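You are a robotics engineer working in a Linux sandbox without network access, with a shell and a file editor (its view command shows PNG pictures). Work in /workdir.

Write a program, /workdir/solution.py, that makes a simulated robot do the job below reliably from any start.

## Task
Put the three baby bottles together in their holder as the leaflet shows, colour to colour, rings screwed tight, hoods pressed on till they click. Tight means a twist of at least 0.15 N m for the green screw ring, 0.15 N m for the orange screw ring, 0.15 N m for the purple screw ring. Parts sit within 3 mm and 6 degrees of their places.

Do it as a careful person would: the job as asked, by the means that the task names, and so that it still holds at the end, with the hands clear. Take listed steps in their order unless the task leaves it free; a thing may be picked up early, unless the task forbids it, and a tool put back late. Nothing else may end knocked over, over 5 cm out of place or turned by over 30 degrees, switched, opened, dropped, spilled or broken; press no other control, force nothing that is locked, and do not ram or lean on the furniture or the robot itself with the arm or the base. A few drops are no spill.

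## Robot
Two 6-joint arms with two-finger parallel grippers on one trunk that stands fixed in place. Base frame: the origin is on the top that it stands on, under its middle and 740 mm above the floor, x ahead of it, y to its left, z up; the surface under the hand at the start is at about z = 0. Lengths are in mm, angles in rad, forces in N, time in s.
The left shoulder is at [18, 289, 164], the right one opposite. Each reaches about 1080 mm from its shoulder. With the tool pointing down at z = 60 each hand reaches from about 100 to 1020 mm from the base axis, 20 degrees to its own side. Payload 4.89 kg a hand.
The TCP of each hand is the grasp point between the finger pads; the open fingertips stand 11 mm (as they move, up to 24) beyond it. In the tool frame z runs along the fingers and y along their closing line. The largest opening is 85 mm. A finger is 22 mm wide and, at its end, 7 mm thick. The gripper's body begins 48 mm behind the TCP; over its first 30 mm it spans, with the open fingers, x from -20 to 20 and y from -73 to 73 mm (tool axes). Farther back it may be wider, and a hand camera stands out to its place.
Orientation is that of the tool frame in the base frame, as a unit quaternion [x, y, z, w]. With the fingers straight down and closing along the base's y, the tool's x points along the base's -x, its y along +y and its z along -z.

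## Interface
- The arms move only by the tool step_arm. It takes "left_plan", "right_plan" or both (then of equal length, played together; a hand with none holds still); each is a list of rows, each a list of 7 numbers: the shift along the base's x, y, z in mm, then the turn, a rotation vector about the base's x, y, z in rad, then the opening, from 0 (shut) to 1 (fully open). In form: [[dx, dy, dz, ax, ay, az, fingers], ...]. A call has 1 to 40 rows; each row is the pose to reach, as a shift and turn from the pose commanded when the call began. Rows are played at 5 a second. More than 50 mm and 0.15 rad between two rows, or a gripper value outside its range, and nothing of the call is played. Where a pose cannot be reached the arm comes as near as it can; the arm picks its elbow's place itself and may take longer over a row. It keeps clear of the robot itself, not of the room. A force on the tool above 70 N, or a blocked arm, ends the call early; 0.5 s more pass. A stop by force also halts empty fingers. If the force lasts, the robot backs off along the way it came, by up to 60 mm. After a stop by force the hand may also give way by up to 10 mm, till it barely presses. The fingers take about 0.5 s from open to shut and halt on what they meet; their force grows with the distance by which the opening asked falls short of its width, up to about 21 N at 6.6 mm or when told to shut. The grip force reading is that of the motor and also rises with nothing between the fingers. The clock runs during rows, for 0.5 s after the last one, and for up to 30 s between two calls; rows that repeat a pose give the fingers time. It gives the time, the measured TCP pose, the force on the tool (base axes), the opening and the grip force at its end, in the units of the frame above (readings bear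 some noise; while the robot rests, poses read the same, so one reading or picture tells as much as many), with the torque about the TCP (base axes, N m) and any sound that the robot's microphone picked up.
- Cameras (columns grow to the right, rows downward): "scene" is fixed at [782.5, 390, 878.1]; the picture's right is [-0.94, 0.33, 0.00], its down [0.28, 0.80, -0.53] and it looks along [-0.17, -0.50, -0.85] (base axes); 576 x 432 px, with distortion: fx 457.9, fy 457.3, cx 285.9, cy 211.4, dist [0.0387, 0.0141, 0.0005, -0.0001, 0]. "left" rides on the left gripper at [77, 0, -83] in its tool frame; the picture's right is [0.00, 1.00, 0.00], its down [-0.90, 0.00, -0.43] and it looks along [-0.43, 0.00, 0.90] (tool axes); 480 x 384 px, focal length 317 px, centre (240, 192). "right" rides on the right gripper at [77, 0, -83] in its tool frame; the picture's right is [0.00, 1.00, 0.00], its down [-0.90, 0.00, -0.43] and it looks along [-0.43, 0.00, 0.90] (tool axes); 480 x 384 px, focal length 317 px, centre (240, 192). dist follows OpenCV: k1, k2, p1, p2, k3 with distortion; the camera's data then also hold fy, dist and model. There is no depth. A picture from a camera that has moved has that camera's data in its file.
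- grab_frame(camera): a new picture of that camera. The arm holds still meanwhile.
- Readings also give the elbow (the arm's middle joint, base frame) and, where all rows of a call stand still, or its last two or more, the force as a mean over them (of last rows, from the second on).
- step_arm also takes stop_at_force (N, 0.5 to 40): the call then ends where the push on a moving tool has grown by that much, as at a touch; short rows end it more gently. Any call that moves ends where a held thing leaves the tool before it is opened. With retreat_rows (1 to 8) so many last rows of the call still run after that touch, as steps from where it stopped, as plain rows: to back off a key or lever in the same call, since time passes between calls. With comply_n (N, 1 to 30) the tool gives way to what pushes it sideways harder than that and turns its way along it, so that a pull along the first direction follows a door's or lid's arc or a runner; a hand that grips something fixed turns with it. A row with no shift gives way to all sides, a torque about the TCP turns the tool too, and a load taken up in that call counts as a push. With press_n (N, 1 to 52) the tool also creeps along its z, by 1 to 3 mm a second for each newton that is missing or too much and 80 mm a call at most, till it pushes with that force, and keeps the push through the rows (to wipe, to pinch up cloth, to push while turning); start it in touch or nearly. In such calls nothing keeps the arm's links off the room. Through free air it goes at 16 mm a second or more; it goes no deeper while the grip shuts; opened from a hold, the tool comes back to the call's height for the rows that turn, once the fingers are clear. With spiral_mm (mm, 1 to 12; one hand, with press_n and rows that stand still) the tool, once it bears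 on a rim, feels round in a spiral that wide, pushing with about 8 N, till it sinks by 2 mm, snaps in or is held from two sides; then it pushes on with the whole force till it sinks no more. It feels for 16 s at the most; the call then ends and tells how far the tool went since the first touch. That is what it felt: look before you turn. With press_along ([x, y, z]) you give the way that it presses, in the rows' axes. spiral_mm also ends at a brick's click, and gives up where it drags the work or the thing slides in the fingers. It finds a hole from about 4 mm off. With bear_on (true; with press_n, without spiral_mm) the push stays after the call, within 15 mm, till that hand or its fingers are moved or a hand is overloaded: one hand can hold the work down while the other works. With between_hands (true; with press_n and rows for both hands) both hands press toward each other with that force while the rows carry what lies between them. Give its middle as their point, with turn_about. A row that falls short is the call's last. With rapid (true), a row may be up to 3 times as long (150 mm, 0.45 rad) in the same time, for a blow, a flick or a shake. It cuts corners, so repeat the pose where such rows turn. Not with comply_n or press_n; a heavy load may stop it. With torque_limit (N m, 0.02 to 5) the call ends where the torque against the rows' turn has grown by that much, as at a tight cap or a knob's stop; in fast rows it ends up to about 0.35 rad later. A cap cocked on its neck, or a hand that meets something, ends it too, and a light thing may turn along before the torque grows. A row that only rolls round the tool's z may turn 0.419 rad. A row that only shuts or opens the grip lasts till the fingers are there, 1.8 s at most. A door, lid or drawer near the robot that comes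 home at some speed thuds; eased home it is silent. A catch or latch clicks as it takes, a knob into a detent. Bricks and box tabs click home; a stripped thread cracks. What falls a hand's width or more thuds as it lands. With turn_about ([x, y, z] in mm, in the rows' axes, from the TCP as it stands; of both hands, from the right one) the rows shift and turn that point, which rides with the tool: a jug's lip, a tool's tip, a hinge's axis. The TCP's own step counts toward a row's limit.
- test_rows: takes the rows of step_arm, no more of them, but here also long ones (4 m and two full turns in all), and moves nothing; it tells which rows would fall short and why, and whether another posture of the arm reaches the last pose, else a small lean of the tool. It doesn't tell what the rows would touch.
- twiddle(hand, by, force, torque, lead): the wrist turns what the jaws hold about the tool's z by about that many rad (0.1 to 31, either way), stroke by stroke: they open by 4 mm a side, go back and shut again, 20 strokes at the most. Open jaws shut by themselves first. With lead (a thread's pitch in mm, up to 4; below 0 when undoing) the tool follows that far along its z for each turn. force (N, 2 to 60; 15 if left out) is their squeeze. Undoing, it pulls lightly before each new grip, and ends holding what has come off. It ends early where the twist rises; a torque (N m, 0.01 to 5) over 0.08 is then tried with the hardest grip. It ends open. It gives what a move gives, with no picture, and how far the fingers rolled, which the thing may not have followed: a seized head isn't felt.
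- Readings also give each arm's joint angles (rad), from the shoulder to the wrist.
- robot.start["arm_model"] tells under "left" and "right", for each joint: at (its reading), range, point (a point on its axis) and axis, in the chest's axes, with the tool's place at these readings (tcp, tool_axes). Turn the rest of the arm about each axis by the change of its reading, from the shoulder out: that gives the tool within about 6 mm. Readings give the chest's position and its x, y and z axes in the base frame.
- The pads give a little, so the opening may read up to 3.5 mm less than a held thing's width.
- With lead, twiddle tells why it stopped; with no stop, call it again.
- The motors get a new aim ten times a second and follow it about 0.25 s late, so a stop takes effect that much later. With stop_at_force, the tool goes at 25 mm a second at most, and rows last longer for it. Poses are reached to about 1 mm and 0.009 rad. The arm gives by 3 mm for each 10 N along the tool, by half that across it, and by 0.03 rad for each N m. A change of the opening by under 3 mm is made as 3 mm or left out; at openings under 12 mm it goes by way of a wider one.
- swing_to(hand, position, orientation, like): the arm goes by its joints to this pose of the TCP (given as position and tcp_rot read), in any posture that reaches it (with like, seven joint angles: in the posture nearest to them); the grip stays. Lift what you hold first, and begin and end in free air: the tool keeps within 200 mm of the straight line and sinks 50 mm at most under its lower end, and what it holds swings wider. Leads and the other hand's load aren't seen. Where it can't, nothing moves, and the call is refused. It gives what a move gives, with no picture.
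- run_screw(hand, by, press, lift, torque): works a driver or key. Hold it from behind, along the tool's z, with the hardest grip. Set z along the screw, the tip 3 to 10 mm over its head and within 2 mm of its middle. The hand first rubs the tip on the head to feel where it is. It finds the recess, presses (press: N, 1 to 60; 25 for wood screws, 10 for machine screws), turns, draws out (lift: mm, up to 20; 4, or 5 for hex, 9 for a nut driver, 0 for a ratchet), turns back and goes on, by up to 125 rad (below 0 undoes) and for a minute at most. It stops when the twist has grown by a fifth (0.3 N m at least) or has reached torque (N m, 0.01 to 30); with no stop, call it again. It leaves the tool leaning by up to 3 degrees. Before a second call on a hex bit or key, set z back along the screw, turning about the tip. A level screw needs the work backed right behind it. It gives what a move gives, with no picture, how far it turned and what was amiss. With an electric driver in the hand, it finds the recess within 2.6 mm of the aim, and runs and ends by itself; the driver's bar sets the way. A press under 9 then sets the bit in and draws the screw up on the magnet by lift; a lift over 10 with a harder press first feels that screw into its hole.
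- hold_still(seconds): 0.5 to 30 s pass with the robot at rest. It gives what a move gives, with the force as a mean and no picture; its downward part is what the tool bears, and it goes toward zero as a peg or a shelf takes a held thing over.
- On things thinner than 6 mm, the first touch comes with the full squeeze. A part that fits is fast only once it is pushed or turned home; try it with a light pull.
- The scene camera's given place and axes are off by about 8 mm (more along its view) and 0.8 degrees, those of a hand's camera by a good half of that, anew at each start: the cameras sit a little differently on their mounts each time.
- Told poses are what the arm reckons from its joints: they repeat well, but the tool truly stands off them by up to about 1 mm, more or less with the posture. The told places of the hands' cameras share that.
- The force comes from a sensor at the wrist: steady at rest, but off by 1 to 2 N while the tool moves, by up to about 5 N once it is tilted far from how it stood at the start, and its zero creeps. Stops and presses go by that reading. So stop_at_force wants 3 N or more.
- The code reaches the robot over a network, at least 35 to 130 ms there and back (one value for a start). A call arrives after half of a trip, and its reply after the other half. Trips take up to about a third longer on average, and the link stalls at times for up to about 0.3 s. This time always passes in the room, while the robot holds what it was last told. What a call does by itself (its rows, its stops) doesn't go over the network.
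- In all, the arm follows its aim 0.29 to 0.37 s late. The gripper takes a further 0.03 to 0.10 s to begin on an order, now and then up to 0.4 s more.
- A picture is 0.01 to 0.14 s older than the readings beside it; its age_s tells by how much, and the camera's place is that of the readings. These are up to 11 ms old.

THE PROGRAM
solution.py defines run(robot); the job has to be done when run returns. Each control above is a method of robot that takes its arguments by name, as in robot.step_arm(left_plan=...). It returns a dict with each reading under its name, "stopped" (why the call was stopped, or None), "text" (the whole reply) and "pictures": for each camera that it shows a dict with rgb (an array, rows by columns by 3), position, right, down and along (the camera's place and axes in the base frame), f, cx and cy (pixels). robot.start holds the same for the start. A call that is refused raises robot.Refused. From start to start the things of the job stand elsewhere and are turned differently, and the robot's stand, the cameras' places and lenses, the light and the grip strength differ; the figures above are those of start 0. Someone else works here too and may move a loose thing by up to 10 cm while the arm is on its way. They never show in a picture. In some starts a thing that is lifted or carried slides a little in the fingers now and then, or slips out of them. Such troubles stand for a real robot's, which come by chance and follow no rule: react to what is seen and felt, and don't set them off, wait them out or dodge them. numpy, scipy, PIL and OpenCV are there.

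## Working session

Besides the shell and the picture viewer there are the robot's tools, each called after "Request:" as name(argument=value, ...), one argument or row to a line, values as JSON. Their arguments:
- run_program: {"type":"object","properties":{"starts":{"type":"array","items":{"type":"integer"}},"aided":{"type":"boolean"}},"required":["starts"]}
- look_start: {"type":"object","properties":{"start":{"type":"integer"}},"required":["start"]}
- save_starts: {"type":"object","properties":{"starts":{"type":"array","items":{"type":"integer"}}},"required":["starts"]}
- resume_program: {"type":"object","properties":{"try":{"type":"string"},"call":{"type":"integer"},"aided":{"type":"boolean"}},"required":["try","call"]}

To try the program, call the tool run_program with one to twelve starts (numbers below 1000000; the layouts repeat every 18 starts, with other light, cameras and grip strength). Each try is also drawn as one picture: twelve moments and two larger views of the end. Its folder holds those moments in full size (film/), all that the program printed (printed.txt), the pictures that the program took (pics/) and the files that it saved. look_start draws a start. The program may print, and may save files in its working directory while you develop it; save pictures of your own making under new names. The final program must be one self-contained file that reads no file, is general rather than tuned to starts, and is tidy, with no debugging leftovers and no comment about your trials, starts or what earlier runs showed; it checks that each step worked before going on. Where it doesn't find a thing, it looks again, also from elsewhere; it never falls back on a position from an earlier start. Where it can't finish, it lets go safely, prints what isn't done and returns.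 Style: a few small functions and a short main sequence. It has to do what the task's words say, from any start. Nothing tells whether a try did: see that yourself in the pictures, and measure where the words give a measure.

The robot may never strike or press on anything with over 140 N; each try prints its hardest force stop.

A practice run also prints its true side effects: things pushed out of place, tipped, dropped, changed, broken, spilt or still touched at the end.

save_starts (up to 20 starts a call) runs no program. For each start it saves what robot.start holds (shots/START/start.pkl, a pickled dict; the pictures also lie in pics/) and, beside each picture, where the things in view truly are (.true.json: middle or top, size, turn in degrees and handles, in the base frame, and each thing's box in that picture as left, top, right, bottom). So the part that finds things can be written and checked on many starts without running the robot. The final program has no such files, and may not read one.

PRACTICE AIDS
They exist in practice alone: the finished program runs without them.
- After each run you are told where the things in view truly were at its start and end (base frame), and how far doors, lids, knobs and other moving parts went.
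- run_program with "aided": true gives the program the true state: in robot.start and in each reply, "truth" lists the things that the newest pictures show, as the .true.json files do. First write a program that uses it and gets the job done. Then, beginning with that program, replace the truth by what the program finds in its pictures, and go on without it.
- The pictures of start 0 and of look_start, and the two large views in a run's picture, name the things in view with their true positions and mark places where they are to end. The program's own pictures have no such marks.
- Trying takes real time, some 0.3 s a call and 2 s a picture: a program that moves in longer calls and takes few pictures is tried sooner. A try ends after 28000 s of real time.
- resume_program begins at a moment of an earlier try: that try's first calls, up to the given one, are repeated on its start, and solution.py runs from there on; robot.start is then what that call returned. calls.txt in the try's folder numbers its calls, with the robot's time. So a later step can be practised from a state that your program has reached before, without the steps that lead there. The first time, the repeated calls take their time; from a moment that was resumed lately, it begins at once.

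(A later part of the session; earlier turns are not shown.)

```bash
cd /workdir; ls -R runs/003_start1 | head -60; cat runs/003_start1/calls.txt | cut -c1-200; cut -c1-400 runs/003_start1/printed.txt | grep -v -e '^left_' -e chest | head -90
```

```text
runs/003_start1:
calls.txt
film
film.png
pics
printed.txt
solution.py

runs/003_start1/film:
00_0s.png
01_0s.png
02_5s.png
03_5s.png
04_5s.png
05_5s.png
06_9s.png
07_9s.png
08_9s.png
09_9s.png
10_12s.png
11_12s.png

runs/003_start1/pics:
000_left.json
000_left.png
000_right.json
000_right.png
000_scene.json
000_scene.png
008_right.json
008_right.png
009_scene.json
009_scene.png
012_right.json
012_right.png
015_right.json
015_right.png
018_right.json
018_right.png
1 0.1 s test_rows
2 2.0 s step_arm
3 2.0 s test_rows
4 5.3 s step_arm
5 5.4 s test_rows
6 8.5 s step_arm
7 8.6 s grab_frame
8 8.6 s grab_frame
9 8.7 s test_rows
10 9.6 s step_arm
11 9.7 s grab_frame
12 9.7 s test_rows
13 10.6 s step_arm
14 10.7 s grab_frame
15 10.7 s test_rows
16 11.6 s step_arm
17 11.7 s grab_frame
/workdir/runs/003_start1 ['.link', 'solution.py', 'printed.txt', 'pics'] ['Refused', 'start']
[{'name': 'bottle holder', 'centre': [499.0, -111.0, 19.0], 'size': [250.0, 104.0, 38.0], 'yaw': -110.0, 'tilt': 0, 'foot_top_z': [0.0, 38.0]}, {'name': 'green banded bottle', 'centre': [651.0, 253.0, 55.0], 'size': [54.0, 54.0, 110.0], 'yaw': -178.0, 'tilt': 0, 'foot_top_z': [0.0, 110.0]}, {'name': 'vent tube', 'centre': [670.0, 91.0, 11.0], 'size': [37.0, 37.0, 74.0], 'yaw': 51.0, 'tilt': 79, 'f
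{'stopped': None, 'text': 'every row is in reach', 'every row is in reach': '', 'truth': [{'name': 'bottle holder', 'centre': [499.0, -111.0, 19.0], 'size': [250.0, 104.0, 38.0], 'yaw': -110.0, 'tilt': 0, 'foot_top_z': [0.0, 38.0]}, {'name': 'green banded bottle', 'centre': [651.0, 253.0, 55.0], 'size': [54.0, 54.0, 110.0], 'yaw': -178.0, 'tilt': 0, 'foot_top_z': [0.0, 110.0]}, {'name': 'vent tube
time_s: 2.0
right_position: [500.3, -254.1, 351.5]
right_tcp_rot: [0.0, 1.0, 0.0, 0.001]
right_ft_force: [-0.1, -0.1, 0.2]
right_moment: [0.02, -0.01, 0.01]
right_finger_gap: 85.2
right_grasp_force: 0.1
right_joint angles: [0.072, -0.098, 0.0, 1.651, 1.555, 1.571, 0.07]
right_elbow: [18.0, -416.1, 587.1]
left joints allow a turn about the tool's z of: [2.793, -3.142]
{'stopped': None, 'text': 'every row is in reach', 'every row is in reach': '', 'truth': [{'name': 'bottle holder', 'centre': [499.0, -111.0, 19.0], 'size': [250.0, 104.0, 38.0], 'yaw': -110.0, 'tilt': 0, 'foot_top_z': [0.0, 38.0]}, {'name': 'green banded bottle', 'centre': [651.0, 253.0, 55.0], 'size': [54.0, 54.0, 110.0], 'yaw': -178.0, 'tilt': 0, 'foot_top_z': [0.0, 110.0]}, {'name': 'vent tube
time_s: 5.3
right_position: [449.9, -150.0, 349.3]
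right_tcp_rot: [0.681, 0.733, -0.001, 0.0]
right_ft_force: [0.0, -0.4, 0.5]
right_moment: [0.07, -0.02, 0.0]
right_finger_gap: 85.2
right_grasp_force: 0.0
right_joint angles: [0.319, -0.086, 0.0, 1.646, 1.557, 1.573, 1.817]
right_elbow: [23.0, -424.9, 587.0]
right joints allow a turn about the tool's z of: [1.222, -4.887]
{'stopped': None, 'text': 'right hand would fall short: row 12, 13 (row 12: joint 6 at its end (1 is at the shoulder); short by 8.0 mm and 0.122 rad; another posture of the arm reaches the last pose)', 'right hand would fall short': 'row 12, 13 (row 12: joint 6 at its end (1 is at the shoulder); short by 8.0 mm and 0.122 rad; another posture of the arm reaches the last pose)', 'truth': [{'name': '
time_s: 8.5
right_position: [450.8, -151.9, 265.7]
right_tcp_rot: [0.973, 0.188, -0.13, 0.009]
right_ft_force: [0.6, 0.1, 0.1]
right_moment: [0.0, 0.07, 0.02]
right_finger_gap: 85.2
right_grasp_force: 0.1
right_joint angles: [0.307, 0.077, 0.0, 1.655, 1.47, 1.557, 3.067]
right_elbow: [88.8, -403.1, 587.9]
right hand out of reach, approached as far as the arm can: row 12 (row 12: joint 6 at its end (1 is at the shoulder); short by 8.0 mm and 0.122 rad)
right joints allow a turn about the tool's z of: [0.0, -6.109]
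taken dict_keys(['stopped', 'text', 'taken', 'truth', 'pictures'])
{'stopped': None, 'text': 'right hand would fall short: row 1, 2, 3 (row 1: joint 6 at its end (1 is at the shoulder); short by 29.0 mm and 0.07 rad; no clear posture reaches the last pose from here; it does with the tool turned by [0.035, -0.262, 0.0] rad about the base axes)', 'right hand would fall short': 'row 1, 2, 3 (row 1: joint 6 at its end (1 is at the shoulder); short by 29.0 mm and 0.07
time_s: 9.6
right_position: [446.8, -157.3, 258.0]
right_tcp_rot: [0.974, 0.185, -0.133, 0.004]
right_ft_force: [0.0, -0.2, 0.5]
right_moment: [0.06, -0.02, 0.01]
right_finger_gap: 85.2
right_grasp_force: 0.0
right_joint angles: [0.295, 0.066, 0.0, 1.686, 1.485, 1.552, 3.06]
right_elbow: [85.0, -404.9, 587.9]
right hand out of reach, approached as far as the arm can: row 1 (row 1: joint 6 at its end (1 is at the shoulder); short by 29.0 mm and 0.07 rad)
right joints allow a turn about the tool's z of: [0.0, -6.109]
{'stopped': None, 'text': 'right hand would fall short: row 1, 2, 3, 4 (row 1: joint 6 at its end (1 is at the shoulder); short by 30.0 mm and 0.07 rad; another posture of the arm reaches the last pose)', 'right hand would fall short': 'row 1, 2, 3, 4 (row 1: joint 6 at its end (1 is at the shoulder); short by 30.0 mm and 0.07 rad; another posture of the arm reaches the last pose)', 'truth': [{'na
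time_s: 10.6
right_position: [445.5, -156.0, 255.3]
right_tcp_rot: [0.973, 0.184, -0.138, 0.003]
right_ft_force: [0.0, -0.1, 0.7]
right_moment: [0.03, -0.03, 0.02]
right_finger_gap: 85.2
right_grasp_force: 0.0
right_joint angles: [0.297, 0.072, 0.0, 1.684, 1.48, 1.546, 3.06]
right_elbow: [87.1, -404.0, 588.0]
right hand out of reach, approached as far as the arm can: row 1 (row 1: joint 6 at its end (1 is at the shoulder); short by 30.0 mm and 0.07 rad)
right joints allow a turn about the tool's z of: [0.0, -6.109]
{'stopped': None, 'text': 'right hand would fall short: row 1, 2, 3, 4, 5, 6 (row 1: joint 6 at its end (1 is at the shoulder); short by 32.0 mm and 0.052 rad; another posture of the arm reaches the last pose)', 'right hand would fall short': 'row 1, 2, 3, 4, 5, 6 (row 1: joint 6 at its end (1 is at the shoulder); short by 32.0 mm and 0.052 rad; another posture of the arm reaches the last pose)', 
time_s: 11.6
right_position: [445.0, -153.8, 253.2]
right_tcp_rot: [0.973, 0.184, -0.138, 0.003]
right_ft_force: [-0.1, -0.3, 0.8]
right_moment: [0.07, -0.06, 0.0]
right_finger_gap: 85.2
right_grasp_force: 0.1
right_joint angles: [0.3, 0.075, 0.0, 1.688, 1.485, 1.546, 3.065]
right_elbow: [88.0, -404.1, 588.2]
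right hand out of reach, approached as far as the arm can: row 1 (row 1: joint 6 at its end (1 is at the shoulder); short by 32.0 mm and 0.052 rad)
right joints allow a turn about the tool's z of: [0.0, -6.109]
```

View /workdir/runs/003_start1/film.png

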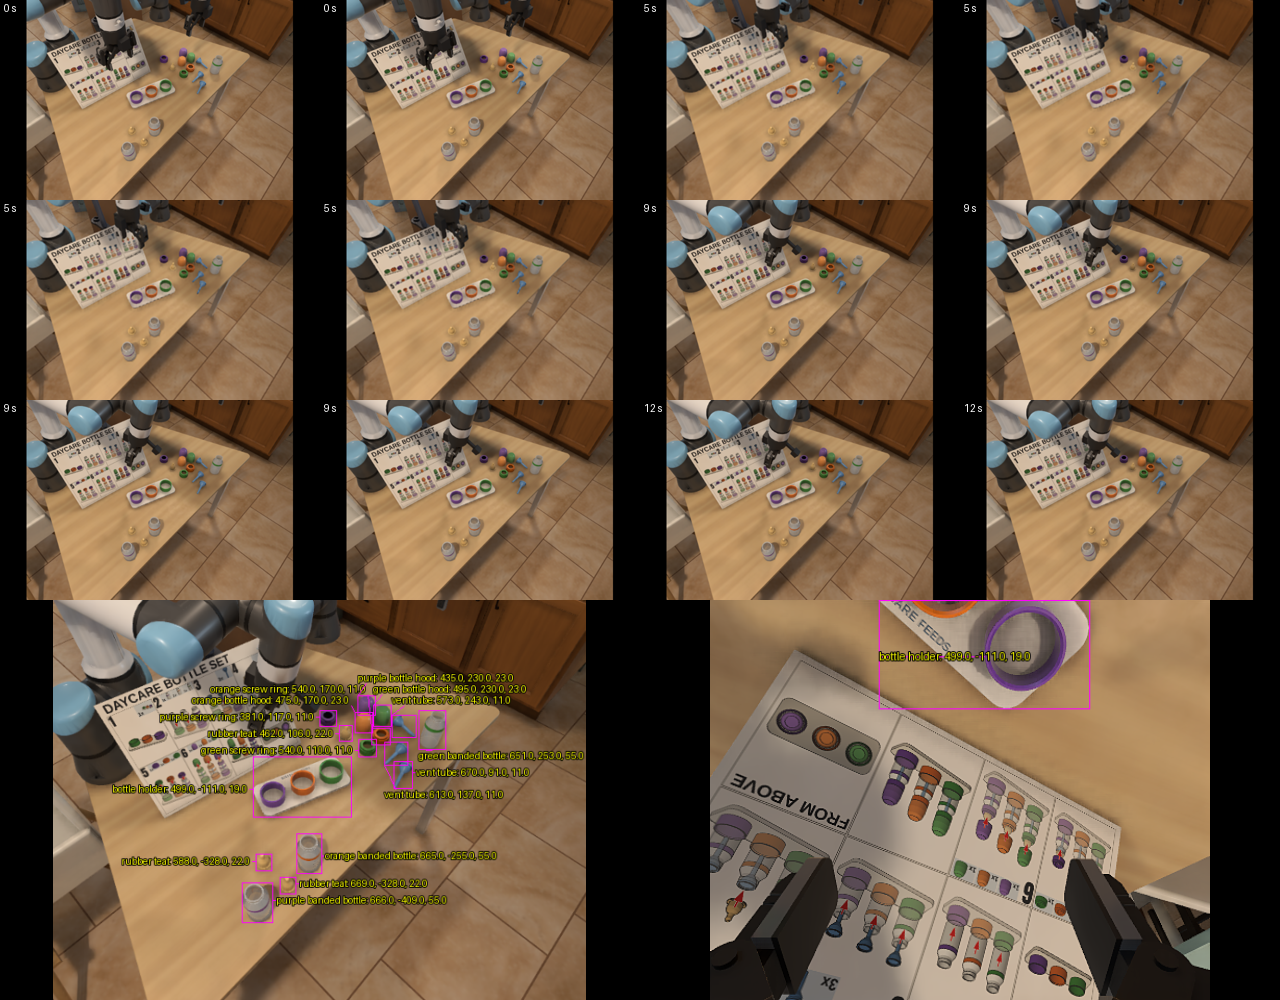

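```bash
cd /workdir; cat > solution.py <<'E'
import numpy as np, time, os
from scipy.spatial.transform import Rotation as Rot

def frame(yaw, lean=0.0):
    return Rot.from_euler('z', yaw) * Rot.from_euler('y', lean) * Rot.from_quat([0, 1, 0, 0])

def go(robot, st, hand, p, R, g=1.0):
    p0 = np.array(st[hand + '_position']); R0 = Rot.from_quat(st[hand + '_tcp_rot'])
    d = np.array(p) - p0; rv = (R * R0.inv()).as_rotvec()
    n = int(max(np.linalg.norm(d) / 40, np.linalg.norm(rv) / 0.12)) + 1
    rows = [[*(d * k / n), *(rv * k / n), g] for k in range(1, n + 1)]
    rows = [[float(v) for v in r] for r in rows]
    r = robot.step_arm(**{hand + '_plan': rows})
    print(hand, r[hand+'_position'], r[hand+'_joint angles'], r['stopped'], [k for k in r if 'reach' in k])
    return r

def run(robot):
    st = robot.start
    st = go(robot, st, 'left', [550, 350, 350], frame(0))
    st = go(robot, st, 'right', [450, -150, 350], frame(1.5))
    st = go(robot, st, 'right', [450, -150, 300], frame(3.1, -0.3))
    for p in ([400, -230, 130], [400, -130, 130], [400, -30, 130], [340, -30, 220], [340,-130,220], [340,-230,220]):
        st = go(robot, st, 'right', p, frame(3.14, -0.4))
        r = robot.grab_frame(camera='right')
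    st = go(robot, st, 'right', [450, -150, 300], frame(1.5))
    st = go(robot, st, 'right', [560, -111, 110], frame(0))
    r = robot.grab_frame(camera='right')
    st = go(robot, st, 'right', [560, -290, 180], frame(0))
    r = robot.grab_frame(camera='right')
    st = go(robot, st, 'right', [665, -255, 160], frame(0))
    r = robot.grab_frame(camera='right')
    st = go(robot, st, 'right', [560, -290, 180], frame(0))
    st = go(robot, st, 'right', [540, -300, 100], frame(0,-0.7))
    r = robot.grab_frame(camera='right')
    st = go(robot, st, 'left', [550, 150, 250], frame(0))
    st = go(robot, st, 'left', [550, 150, 100], frame(0))
    r = robot.grab_frame(camera='left')
    st = go(robot, st, 'left', [640, 120, 70], frame(0))
    r = robot.grab_frame(camera='left')
    st = go(robot, st, 'left', [470, 130, 90], frame(0,-0.5))
    r = robot.grab_frame(camera='left')
E
```

```text
(no output)
```

Request:
run_program(
  starts=[1],
)

```text
start 1: the program ran to its end; ended at 38 s after 32 calls; force stops 0; side effects: none; picture: runs/004_start1/film.png
truly, at the start (base frame, mm): bottle holder middle [499.0, -111.0, 19.0], turned -110.0 degrees; green banded bottle middle [651.0, 253.0, 55.0], turned -178.0 degrees; vent tube middle [670.0, 91.0, 11.0], turned 51.0 degrees; rubber teat middle [669.0, -328.0, 22.0], turned -155.0 degrees; orange banded bottle middle [665.0, -255.0, 55.0], turned 90.0 degrees; vent tube middle [613.0, 137.0, 11.0], turned 141.0 degrees; rubber teat middle [588.0, -328.0, 22.0], turned -167.0 degrees; purple banded bottle middle [666.0, -409.0, 55.0], turned -67.0 degrees; vent tube middle [573.0, 243.0, 11.0], turned -129.0 degrees; rubber teat middle [462.0, 106.0, 22.0], turned 16.0 degrees; green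 screw ring middle [540.0, 110.0, 11.0], turned -180.0 degrees; green bottle hood middle [495.0, 230.0, 23.0], turned 90.0 degrees; orange screw ring middle [540.0, 170.0, 11.0], turned 90.0 degrees; orange bottle hood middle [475.0, 170.0, 23.0], turned 90.0 degrees; purple screw ring middle [381.0, 117.0, 11.0], turned 121.0 degrees; purple bottle hood middle [435.0, 230.0, 23.0], turned 0.0 degrees
truly, at the end (base frame, mm): bottle holder middle [499.0, -111.0, 19.0], turned -110.0 degrees; green banded bottle middle [651.0, 253.0, 55.0], turned -178.0 degrees; vent tube middle [670.0, 91.0, 11.0], turned 51.0 degrees; rubber teat middle [669.0, -328.0, 22.0], turned -155.0 degrees; orange banded bottle middle [665.0, -255.0, 55.0], turned 90.0 degrees; vent tube middle [613.0, 137.0, 11.0], turned 141.0 degrees; rubber teat middle [588.0, -328.0, 22.0], turned -167.0 degrees; purple banded bottle middle [666.0, -409.0, 55.0], turned -67.0 degrees; vent tube middle [573.0, 243.0, 11.0], turned -129.0 degrees; rubber teat middle [462.0, 106.0, 22.0], turned 16.0 degrees; green screw ring middle [540.0, 110.0, 11.0], turned -180.0 degrees; green bottle hood middle [495.0, 230.0, 23.0], turned 90.0 degrees; orange screw ring middle [540.0, 170.0, 11.0], turned 90.0 degrees; orange bottle hood middle [475.0, 170.0, 23.0], turned 90.0 degrees; purple screw ring middle [381.0, 117.0, 11.0], turned 121.0 degrees; purple bottle hood middle [435.0, 230.0, 23.0], turned 0.0 degrees
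left [550.1, 349.9, 350.1] [-0.133, -0.037, 0.0, 1.599, 1.562, 1.567, -0.136] None []
right [449.6, -150.2, 349.4] [0.318, -0.086, 0.0, 1.644, 1.555, 1.569, -1.185] None []
right [450.8, -149.9, 300.3] [0.267, 0.07, 0.0, 1.574, 1.358, 1.475, -2.843] None []
right [399.5, -229.8, 130.6] [0.127, 0.052, 0.0, 2.042, 1.698, 1.522, -3.021] None []
right [400.0, -130.0, 129.3] [0.33, 0.168, 0.0, 1.92, 1.709, 1.445, -2.838] None []
right [399.8, -29.8, 130.3] [0.501, 0.304, 0.0, 1.749, 1.696, 1.384, -2.676] None []
right [340.5, -30.5, 219.8] [0.553, 0.124, 0.0, 1.73, 1.51, 1.363, -2.615] None []
right [339.6, -130.2, 220.8] [0.372, -0.037, 0.0, 1.888, 1.475, 1.428, -2.796] None []
right [340.2, -229.3, 219.2] [0.147, -0.171, 0.0, 2.005, 1.436, 1.513, -3.005] None []
right [450.0, -149.8, 300.8] [0.321, -0.079, 0.0, 1.763, 1.681, 1.573, -1.182] None []
right [560.6, -111.6, 109.0] [0.323, 0.342, 0.0, 1.805, 2.152, 1.574, 0.325] None []
right [559.2, -290.2, 180.1] [-0.009, 0.099, 0.0, 1.906, 2.005, 1.569, -0.01] None []
right [665.4, -254.8, 160.2] [0.052, 0.374, 0.0, 1.611, 1.979, 1.574, 0.051] None []
right [559.2, -289.9, 179.6] [-0.007, 0.099, 0.0, 1.908, 2.009, 1.571, -0.009] None []
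right [540.5, -299.8, 100.7] [-0.045, 0.202, 0.0, 2.527, 3.433, 1.539, -0.03] None []
left [550.1, 149.6, 249.5] [0.262, 0.147, 0.0, 1.663, 1.81, 1.573, 0.26] None []
left [550.0, 150.2, 100.6] [0.262, 0.297, 0.0, 1.895, 2.192, 1.571, 0.264] None []
left [639.9, 120.2, 70.0] [0.269, 0.527, 0.0, 1.637, 2.162, 1.567, 0.267] None []
left [469.7, 130.8, 90.1] [0.449, 0.187, 0.0, 2.356, 3.002, 1.782, 0.4] None []
```

```bash
cd /workdir; ls runs/004_start1/pics/*.png; cat > tmp/mont.py <<'E'
import sys, cv2, numpy as np
# usage: mont.py out cols scale [rot] files...
out=sys.argv[1]; cols=int(sys.argv[2]); sc=float(sys.argv[3]); fs=sys.argv[4:]
rot=False
if fs[0]=='rot': rot=True; fs=fs[1:]
ims=[]
for f in fs:
    im=cv2.imread(f)
    if rot: im=im[::-1,::-1].copy()
    im=cv2.resize(im,None,fx=sc,fy=sc,interpolation=cv2.INTER_CUBIC if sc>1 else cv2.INTER_AREA)
    cv2.putText(im,f.split('/')[-1][:-4],(3,14),0,0.5,(0,0,255),1)
    ims.append(im)
H=max(i.shape[0] for i in ims); W=max(i.shape[1] for i in ims)
ims=[cv2.copyMakeBorder(i,0,H-i.shape[0],0,W-i.shape[1],0) for i in ims]
while len(ims)%cols: ims.append(np.zeros_like(ims[0]))
cv2.imwrite(out,np.vstack([np.hstack(ims[i:i+cols]) for i in range(0,len(ims),cols)]))
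E
F=($(ls runs/004_start1/pics/*.png | grep -v 000_)); python3 tmp/mont.py tmp/a.png 3 1.3 rot ${F[@]:0:6}; python3 tmp/mont.py tmp/b.png 4 1 ${F[@]:6}
```

```text
runs/004_start1/pics/000_left.png
runs/004_start1/pics/000_right.png
runs/004_start1/pics/000_scene.png
runs/004_start1/pics/007_right.png
runs/004_start1/pics/009_right.png
runs/004_start1/pics/011_right.png
runs/004_start1/pics/013_right.png
runs/004_start1/pics/016_right.png
runs/004_start1/pics/018_right.png
runs/004_start1/pics/022_right.png
runs/004_start1/pics/024_right.png
runs/004_start1/pics/026_right.png
runs/004_start1/pics/030_right.png
runs/004_start1/pics/033_left.png
runs/004_start1/pics/036_left.png
runs/004_start1/pics/038_left.png
```

View /workdir/tmp/a.png

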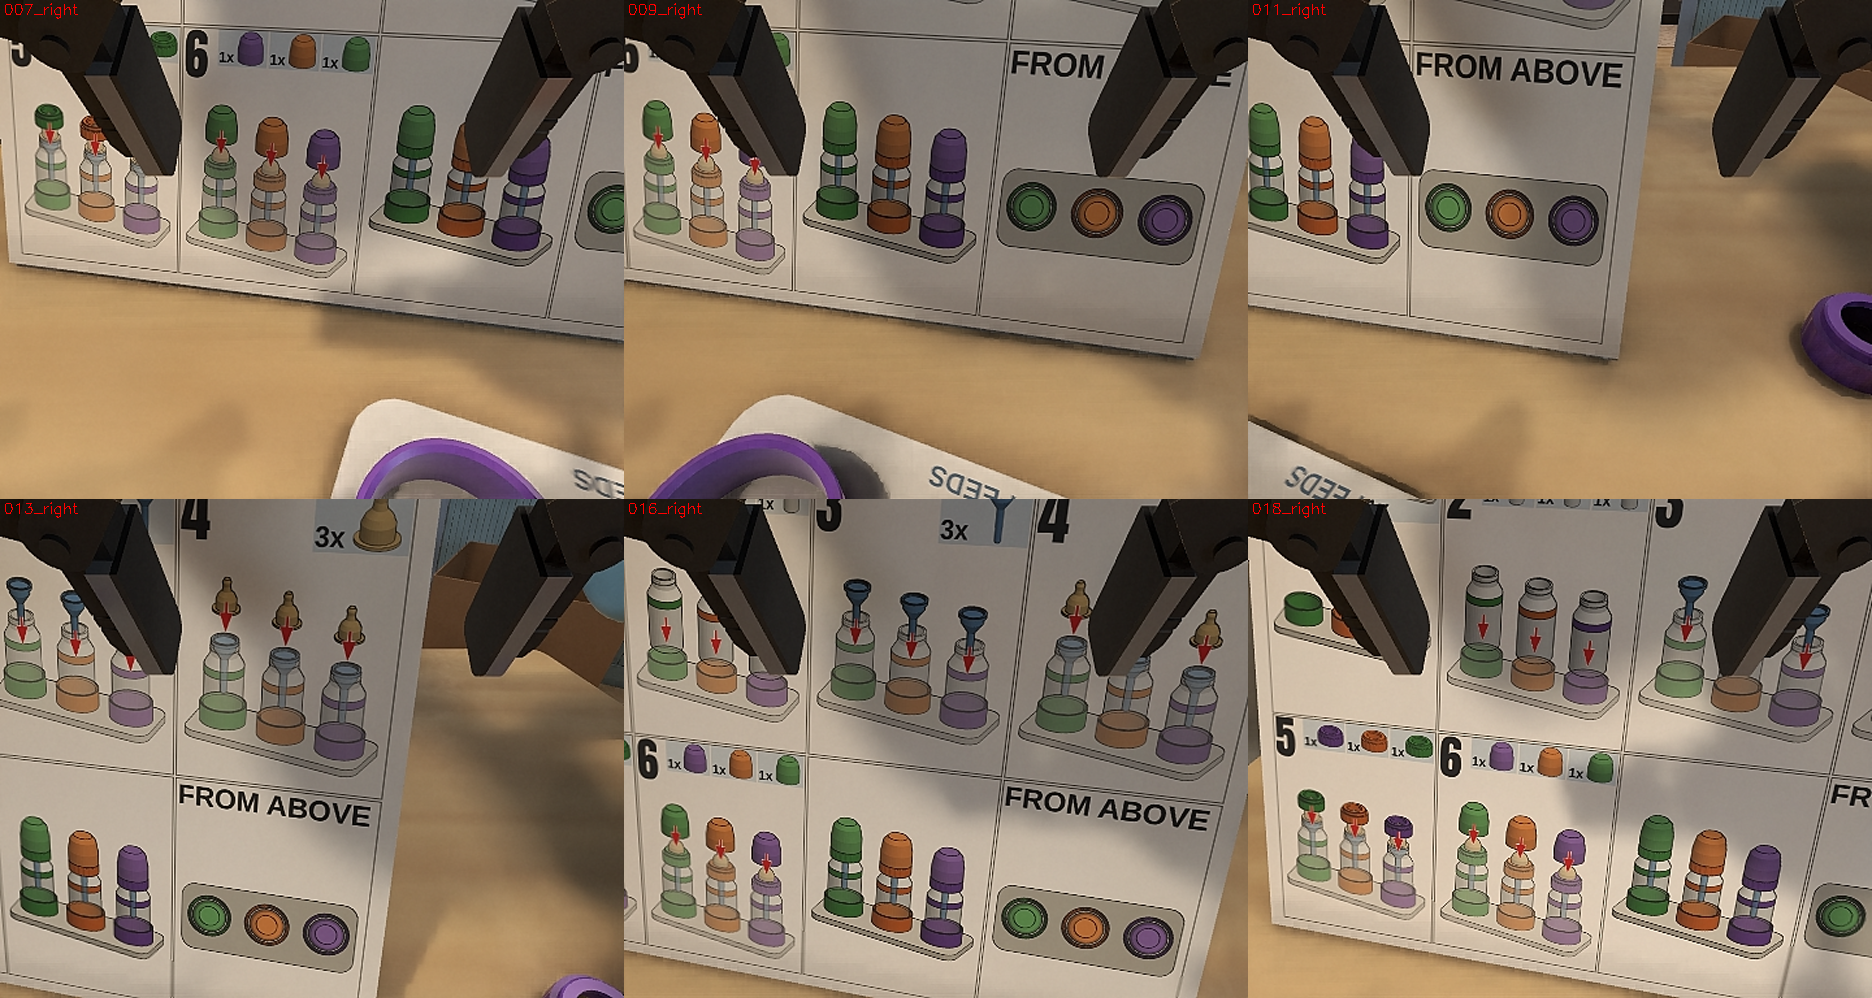

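View /workdir/tmp/b.png

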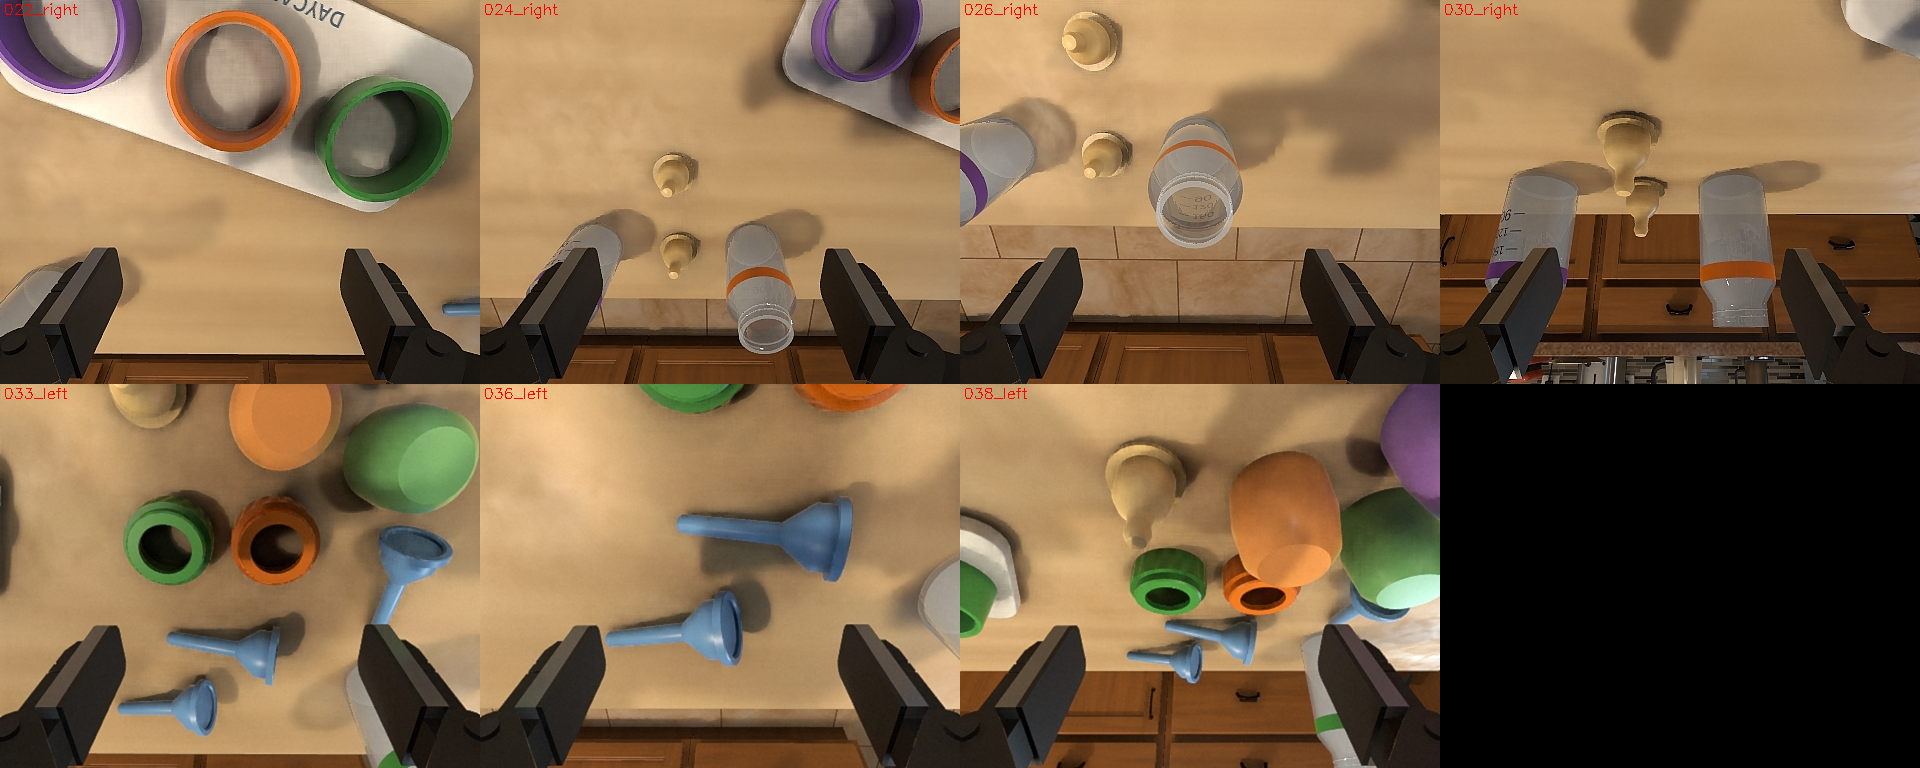

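```bash
cd /workdir; mkdir -p dev; cat > dev/u.py <<'E'
import json, pickle, numpy as np, cv2
def load(path):
    path=path[:-4] if path.endswith('.png') else path
    d=json.load(open(path+'.json'))
    d={k:(np.array(v) if isinstance(v,list) else v) for k,v in d.items()}
    d['rgb']=cv2.imread(path+'.png')[:,:,::-1].copy()
    return d
def start(s): return pickle.load(open(f'/workdir/shots/{s}/start.pkl','rb'))
def truth(s):
    T={}
    for c in ['scene','left','right']:
        for t in json.load(open(f'/workdir/shots/{s}/pics/000_{c}.true.json'))['things']:
            T[(t['name'],tuple(t['centre']))]=t
    return list(T.values())
def proj(p,X):
    d=np.asarray(X,float)-p['position']
    z=d@p['along']; x=d@p['right']/z; y=d@p['down']/z
    if 'dist' in p:
        r2=x*x+y*y; k=1+p['dist'][0]*r2+p['dist'][1]*r2*r2; x=x*k; y=y*k
    return np.stack([p['cx']+p['f']*x,p['cy']+p.get('fy',p['f'])*y],-1)
def ray(p,u,v):
    x=(u-p['cx'])/p['f']; y=(v-p['cy'])/p.get('fy',p['f'])
    if 'dist' in p:
        x0,y0=x,y
        for _ in range(5):
            r2=x*x+y*y; k=1+p['dist'][0]*r2+p['dist'][1]*r2*r2; x=x0/k; y=y0/k
    d=p['along']+x*p['right']+y*p['down']; return d/np.linalg.norm(d)
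def onz(p,u,v,z=0):
    d=ray(p,u,v); return p['position']+d*(z-p['position'][2])/d[2]
def ortho(p,z=0,x0=-200,x1=800,y0=-600,y1=600,res=2):
    X,Y=np.meshgrid(np.arange(x1,x0,-res),np.arange(y1,y0,-res),indexing='ij')
    uv=proj(p,np.stack([X,Y,np.full_like(X,z)],-1)).astype(np.float32)
    return cv2.remap(p['rgb'],uv[...,0],uv[...,1],cv2.INTER_LINEAR)
E
cat > tmp/o.py <<'E'
import sys; sys.path.insert(0,'/workdir/dev')
from u import *
ims=[]
for s in [1,2,4,5,7,9,12,16]:
    p=start(s)['pictures']['scene']
    im=ortho(p,res=2.5)[:,:,::-1].copy()
    for x in range(-200,801,200): cv2.line(im,(0,int((800-x)/2.5)),(1000,int((800-x)/2.5)),(255,0,0) if x else (0,0,255),1)
    for y in range(-600,601,200): cv2.line(im,(int((600-y)/2.5),0),(int((600-y)/2.5),1000),(255,0,0) if y else (0,0,255),1)
    cv2.putText(im,str(s),(5,25),0,1,(0,0,255),2)
    ims.append(im)
cv2.imwrite('tmp/a.png',np.vstack([np.hstack(ims[:4]),np.hstack(ims[4:])]))
E
python3 tmp/o.py; pip list 2>/dev/null | head -40
```

```text
(no output)
```

View /workdir/tmp/a.png

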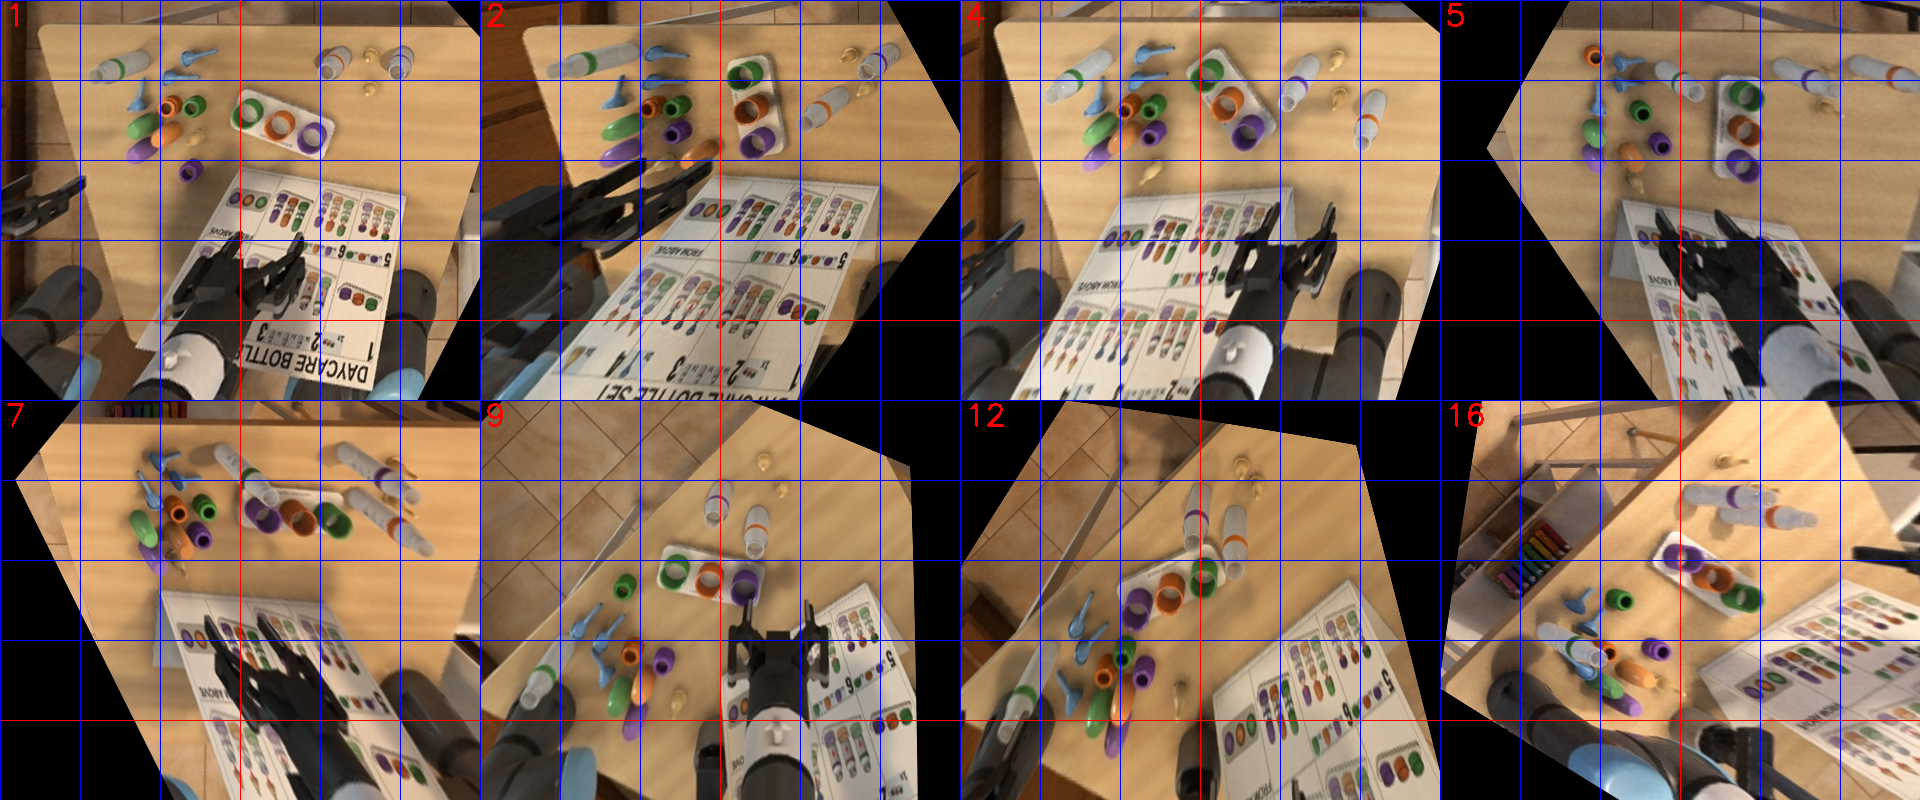

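```bash
cd /workdir; cat > dev/kin.py <<'E'
import numpy as np
from scipy.spatial.transform import Rotation as Rot
SIDE={'left':1,'right':-1}
Z=np.array([0.,0,1])
def unit(v): return v/np.linalg.norm(v,axis=-1,keepdims=True)
def turn(axis,a): return Rot.from_rotvec(np.asarray(axis,float)*a).as_matrix()
def frame(yaw, lean=0.0):
    """tool down; camera looks toward yaw; lean>0 tips the fingers toward yaw (camera underneath)"""
    return turn(Z,yaw)@turn([0,-1,0],lean)@np.diag([-1.,1,-1])
LO=np.array([-2.96,-1.65,0.04,-1.15,-2.96,-3.05]); HI=np.array([2.96,1.95,2.86,4.76,2.96,3.05])
def fk(hand,q):
    s=SIDE[hand]; psi=-s*q[0]
    u=np.array([np.cos(psi),np.sin(psi),0]); n=np.cross(Z,u)
    B=np.array([60.,420*s,164])
    E=B-7*s*n+425*(np.sin(q[1])*u+np.cos(q[1])*Z)
    W1=E+392*(np.sin(q[1]+q[2])*u+np.cos(q[1]+q[2])*Z)
    W2=W1-127*s*n
    th=q[1]+q[2]-q[3]; a=np.cos(th)*u-np.sin(th)*Z
    W3=W2+100*a
    zt=-s*np.cos(q[4])*n+np.sin(q[4])*np.cross(n,a)
    x0=-a; y0=np.cross(zt,x0)
    r=-s*q[5]
    xt=np.cos(r)*x0+np.sin(r)*y0
    return W3+242*zt,np.column_stack([xt,np.cross(zt,xt),zt]),(B-138*s*n,E,W1,W2,W3)
def ik(hand,p,R):
    s=SIDE[hand]; zt=R[:,2]; W=p-242*zt-np.array([60.,420*s,164])
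    d=np.hypot(W[0],W[1])
    if d<135: return None
    psi=np.arctan2(W[1],W[0])+s*np.arcsin(134/d)
    u=np.array([np.cos(psi),np.sin(psi),0]); n=np.cross(Z,u)
    a=unit(np.cross(zt,n)); w=W-100*a; r,h=w@u,w[2]
    c=(r*r+h*h-425**2-392**2)/(2*425*392)
    if abs(c)>1: return None
    q3=np.arccos(c); q2=np.arctan2(r,h)-np.arctan2(392*np.sin(q3),425+392*c)
    q4=(q2+q3-np.arctan2(-a[2],a@u)+1.3)%(2*np.pi)-1.3
    q6=-s*np.arctan2(R[:,0]@np.cross(zt,-a),R[:,0]@-a)
    return np.array([-s*psi,q2,q3,q4,np.arccos(-s*zt@n),q6])
E
cat > tmp/t.py <<'E'
import sys; sys.path.insert(0,'/workdir/dev')
from u import *; from kin import *
np.set_printoptions(precision=3,suppress=True)
for s in [0,9]:
  d=start(s)
  for h in SIDE:
    q=np.delete(d[h+'_joint angles'],2); p,R,_=fk(h,q); R0=Rot.from_quat(d[h+'_tcp_rot']).as_matrix()
    print(p-d[h+'_position'],Rot.from_matrix(R@R0.T).as_rotvec(),ik(h,np.array(d[h+'_position']),R0)-q)
print(ik('right',np.array([399.8, -29.8, 130.3]),frame(3.14,0.4)),[0.501, 0.304, 0.0, 1.749, 1.696, 1.384, -2.676])
print(ik('left',np.array([469.7, 130.8, 90.1]),frame(0,0.5)),[0.449, 0.187, 0.0, 2.356, 3.002, 1.782, 0.4])
p=start(1)['pictures']['scene']
K=np.array([[p['f'],0,p['cx']],[0,p['fy'],p['cy']],[0,0,1]])
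uv=np.array([[118,235],[266,160],[226,38],[46,112]],float)
a,b=onz(p,*uv[0]),onz(p,*uv[1]); print(a,b,np.linalg.norm(a-b))
e=unit(b-a)
for k,c in ((2,b),(3,a)):
    r=ray(p,*uv[k]); t=((c-p['position'])@e)/(r@e); X=p['position']+t*r; print(X,X-c,np.linalg.norm(X-c))
p=start(16)['pictures']['scene']
uv=np.array([[301,163],[433,222],[463,108],[335,68]],float)
a,b=onz(p,*uv[0]),onz(p,*uv[1]); print(a,b,np.linalg.norm(a-b))
e=unit(b-a)
for k,c in ((2,b),(3,a)):
    r=ray(p,*uv[k]); t=((c-p['position'])@e)/(r@e); X=p['position']+t*r; print(X,X-c,np.linalg.norm(X-c))
E
python3 tmp/t.py
```

```text
[-0.548  0.046  0.154] [ 0. -0. -0.] [-0.     0.001 -0.001  0.    -0.    -0.   ]
[-0.044 -0.298  0.146] [-0.    -0.001  0.   ] [ 0.001  0.001 -0.001 -0.001 -0.     0.001]
[-0.406 -0.114  0.458] [ 0.    -0.001  0.   ] [-0.     0.002 -0.001 -0.    -0.    -0.   ]
[ 0.051 -0.021  0.219] [-0. -0.  0.] [-0.     0.     0.001  0.001 -0.    -0.   ]
[ 0.5    0.303  1.75   1.698  1.382 -2.674] [0.501, 0.304, 0.0, 1.749, 1.696, 1.384, -2.676]
[0.447 0.186 2.355 2.999 1.779 0.398] [0.449, 0.187, 0.0, 2.356, 3.002, 1.782, 0.4]
[ 306.943 -417.783    0.   ] [396.204 -19.496   0.   ] 408.1671134394536
[254.006  12.373 275.626] [-142.198   31.868  275.626] 311.7778108705937
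[  67.203 -364.055  188.883] [-239.74    53.729  188.883] 309.90148324599113
[ 349.44  -409.986    0.   ] [ 75.921 -28.93    0.   ] 469.0587532481481
[ 31.333 -60.935 291.704] [-44.589 -32.005 291.704] 296.82223975064363
[ 237.232 -490.528  263.131] [-112.208  -80.542  263.131] 297.1797720646827
```

```bash
cd /workdir; cat > dev/lib.py <<'E'
import numpy as np
from kin import *
np.set_printoptions(precision=3,suppress=True,linewidth=200)
class Bot:
    def __init__(s,robot):
        s.r=robot; s.st=dict(robot.start); s.cmd={}; s.g={}
        for h in SIDE: s.sync(h); s.g[h]=1.0 if s.st[h+'_finger_gap']>84 else 0.0
    def pose(s,h): return np.array(s.st[h+'_position']),Rot.from_quat(s.st[h+'_tcp_rot']).as_matrix()
    def sync(s,h): s.cmd[h]=s.pose(h)
    def call(s,name,**k):
        r=getattr(s.r,name)(**k); s.st.update({a:b for a,b in r.items() if a!='pictures'}); s.last=r; return r
    def show(s,h,tag=''):
        r=s.last
        extra=[l for l in r['text'].split('\n') if not l.startswith(('left_','right_','chest','time_s')) and 'allow a turn' not in l]
        print(tag,h,'t',s.st['time_s'],s.st[h+'_position'],s.st[h+'_tcp_rot'],'F',s.st[h+'_ft_force'],'M',s.st[h+'_moment'],'gap',s.st[h+'_finger_gap'],s.st[h+'_grasp_force'],extra)
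    def play(s,h,poses,g=None,**k):
        if g is not None: s.g[h]=g
        for i in range(0,len(poses),40):
            p0,R0=s.cmd[h]; ch=poses[i:i+40]
            rows=[[*map(float,p-p0),*map(float,Rot.from_matrix(R@R0.T).as_rotvec()),float(s.g[h])] for p,R in ch]
            r=s.call('step_arm',**{h+'_plan':rows},**k)
            s.cmd[h]=ch[-1]
            if r['stopped'] or any('reach' in x for x in r) or 'press_n' in k:
                s.sync(h); s.show(h,'STOP'); break
        return r
    def line(s,h,p,R=None,step=40,g=None,**k):
        p0,R0=s.cmd[h]; R=R0 if R is None else R; p=np.array(p,float)
        rv=Rot.from_matrix(R@R0.T).as_rotvec()
        n=int(max(np.linalg.norm(p-p0)/step,np.linalg.norm(rv)/0.13))+1
        return s.play(h,[(p0+(p-p0)*t,Rot.from_rotvec(rv*t).as_matrix()@R0) for t in np.arange(1,n+1)/n],g,**k)
    def joint(s,h,p,R,g=None):
        q0=ik(h,*s.cmd[h]); q1=ik(h,np.array(p,float),R)
        assert q1 is not None and np.all(q1>LO) and np.all(q1<HI),(h,p,q1)
        n=2
        while True:
            P=[fk(h,q0+(q1-q0)*t)[:2] for t in np.arange(n+1)/n]
            if all(np.linalg.norm(a[0]-b[0])<45 and Rot.from_matrix(a[1]@b[1].T).magnitude()<0.14 for a,b in zip(P,P[1:])): break
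            n+=1
        if n>20 and Rot.from_matrix(P[0][1]@P[-1][1].T).magnitude()>-1:
            s.play(h,P[1:n//2+1],g); return s.play(h,P[n//2+1:],g)
        return s.play(h,P[1:],g)
    def grip(s,h,mm):
        r=s.play(h,[s.cmd[h]],mm/85); s.show(h,'grip'); return r
    def shot(s,c): return s.r.grab_frame(camera=c)
    def up(s,h,z): return s.line(h,[*s.cmd[h][0][:2],z])
CAMP=np.array([77.,0,-83]); CAMR=np.array([[0,1,0],[-0.9026,0,-0.4305],[-0.4305,0,0.9026]]).T
def viewpose(target,along,down,dist):
    along=unit(np.array(along,float)); right=unit(np.cross(down,along)); down=np.cross(along,right)
    R=np.column_stack([right,down,along])@CAMR.T
    return np.array(target)-dist*along-R@CAMP,Rot.from_matrix(R).as_matrix()
def find(robot_or_truth,name):
    return [t for t in robot_or_truth if name in t['name']]
E
cat > solution.py <<'E'
import sys; sys.path.insert(0,'/workdir/dev')
from lib import *
def run(robot):
    b=Bot(robot); T=robot.start['truth']
    H=np.array([499,-111,38.])
    for h,o in (('left','right'),('right','left')):
        b.joint(o,[500,400*SIDE[o],350],frame(0))
        for yaw,z in ((0,170),(1.5,170),(-1.5,170),(0.6,250)):
            R=frame(yaw,-0.2); p,_=viewpose(H,R@CAMR[:,2],R@CAMR[:,1],z+70)
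            b.joint(h,p,R); b.shot(h)
        b.joint(h,[500,400*SIDE[h],350],frame(0))
    S=np.array([600,-60,250.])
    def present(h,name,idx,z,op,yaw,dz,R=None,c=None):
        o='left' if h=='right' else 'right'
        t=find(T,name)[idx]; c=np.array([*t['centre'][:2],z])
        b.joint(h,c+[0,0,180],frame(yaw),op/85); b.line(h,c+[0,0,30]); b.line(h,c,step=15); b.grip(h,0); b.line(h,c+[0,0,180])
        b.joint(h,S,frame(np.pi/2*-SIDE[h]*0+np.pi/2*SIDE[h]))
        for el in (0,0.5,-0.35):
            p,R=viewpose(S+[0,0,dz],[0,-SIDE[o]*np.cos(el),-np.sin(el)],[1,0,0],215)
            if el==0: b.joint(o,p+[0,60*SIDE[o],0],R)
            b.line(o,p,R); b.shot(o); b.show(h,name)
        b.line(o,p+[0,60*SIDE[o],40]); b.joint(o,[500,400*SIDE[o],350],frame(0))
        b.joint(h,c+[0,0,180],frame(yaw)); b.line(h,c+[0,0,20]); b.line(h,c+[0,0,0.5],step=10); b.grip(h,op); b.line(h,c+[0,0,180])
        b.joint(h,[500,400*SIDE[h],350],frame(0))
    present('right','purple banded',0,120,60,1.57,-60)
    present('right','teat',1,56,30,0,-30)
    present('left','purple screw',0,28,70,0.,-20)
    present('left','purple bottle hood',0,52,70,0.,-25)
    present('left','vent',0,30,60,1.57,-20)
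E
python3 - <<'E'
import sys; sys.path.insert(0,'/workdir/dev')
from lib import *
S=np.array([600,-60,220.])
for o in SIDE:
  for el in (0,.5,-.35):
    p,R=viewpose(S,[0,-SIDE[o]*np.cos(el),-np.sin(el)],[1,0,0],215); q=ik(o,p,R); print(o,p,q,fk(o,q)[2][2:])
E
```

```text
left [633.769  46.936 220.   ] [ 0.03   0.828  1.085  0.342  0.415 -1.571] (array([741.801, 392.305, 320.   ]), array([737.949, 265.363, 320.   ]), array([737.949, 265.363, 220.   ]))
left [633.769  33.845 271.268] [ 0.088  0.577  1.2    1.085  0.597 -0.556] (array([672.476, 358.817, 439.843]), array([661.291, 232.311, 439.843]), array([737.949, 225.533, 375.987]))
left [633.769  40.452 183.332] [ 0.059  1.153  0.813 -0.289  0.512 -2.345] (array([808.529, 368.682, 185.942]), array([801.025, 241.904, 185.942]), array([737.949, 245.637, 108.434]))
right [ 633.769 -166.936  220.   ] [-0.148  0.787  1.161  0.376  0.593 -1.571] (array([ 719.265, -510.981,  320.   ]), array([ 737.949, -385.363,  320.   ]), array([ 737.949, -385.363,  220.   ]))
right [ 633.769 -153.845  271.268] [-0.088  0.541  1.227  0.912  0.721 -0.762] (array([ 661.461, -466.254,  451.518]), array([ 672.668, -339.75 ,  451.518]), array([ 737.949, -345.533,  375.987]))
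right [ 633.769 -160.452  183.332] [-0.118  1.052  0.995 -0.054  0.658 -2.161] (array([ 773.206, -497.722,  194.687]), array([ 788.196, -371.609,  194.687]), array([ 737.949, -365.637,  108.434]))
```

```bash
cd /workdir; python3 - <<'E'
s=open('solution.py').read()
s=s.replace("S=np.array([600,-60,250.])","S=np.array([600,-60,340.])")
s=s.replace("b.joint(h,S,frame(np.pi/2*-SIDE[h]*0+np.pi/2*SIDE[h]))","b.joint(h,S,frame(-np.pi/2*SIDE[h] if name!='vent' else 0))")
s=s.replace("present('left','vent',0,30,60,1.57,-20)","present('left','vent',1,27,30,1.57,-20)")
s=s.replace("[500,400*SIDE[o],350]","[500,420*SIDE[o],380]").replace("[500,400*SIDE[h],350]","[500,420*SIDE[h],380]")
open('solution.py','w').write(s)
E
```

```text
(no output)
```

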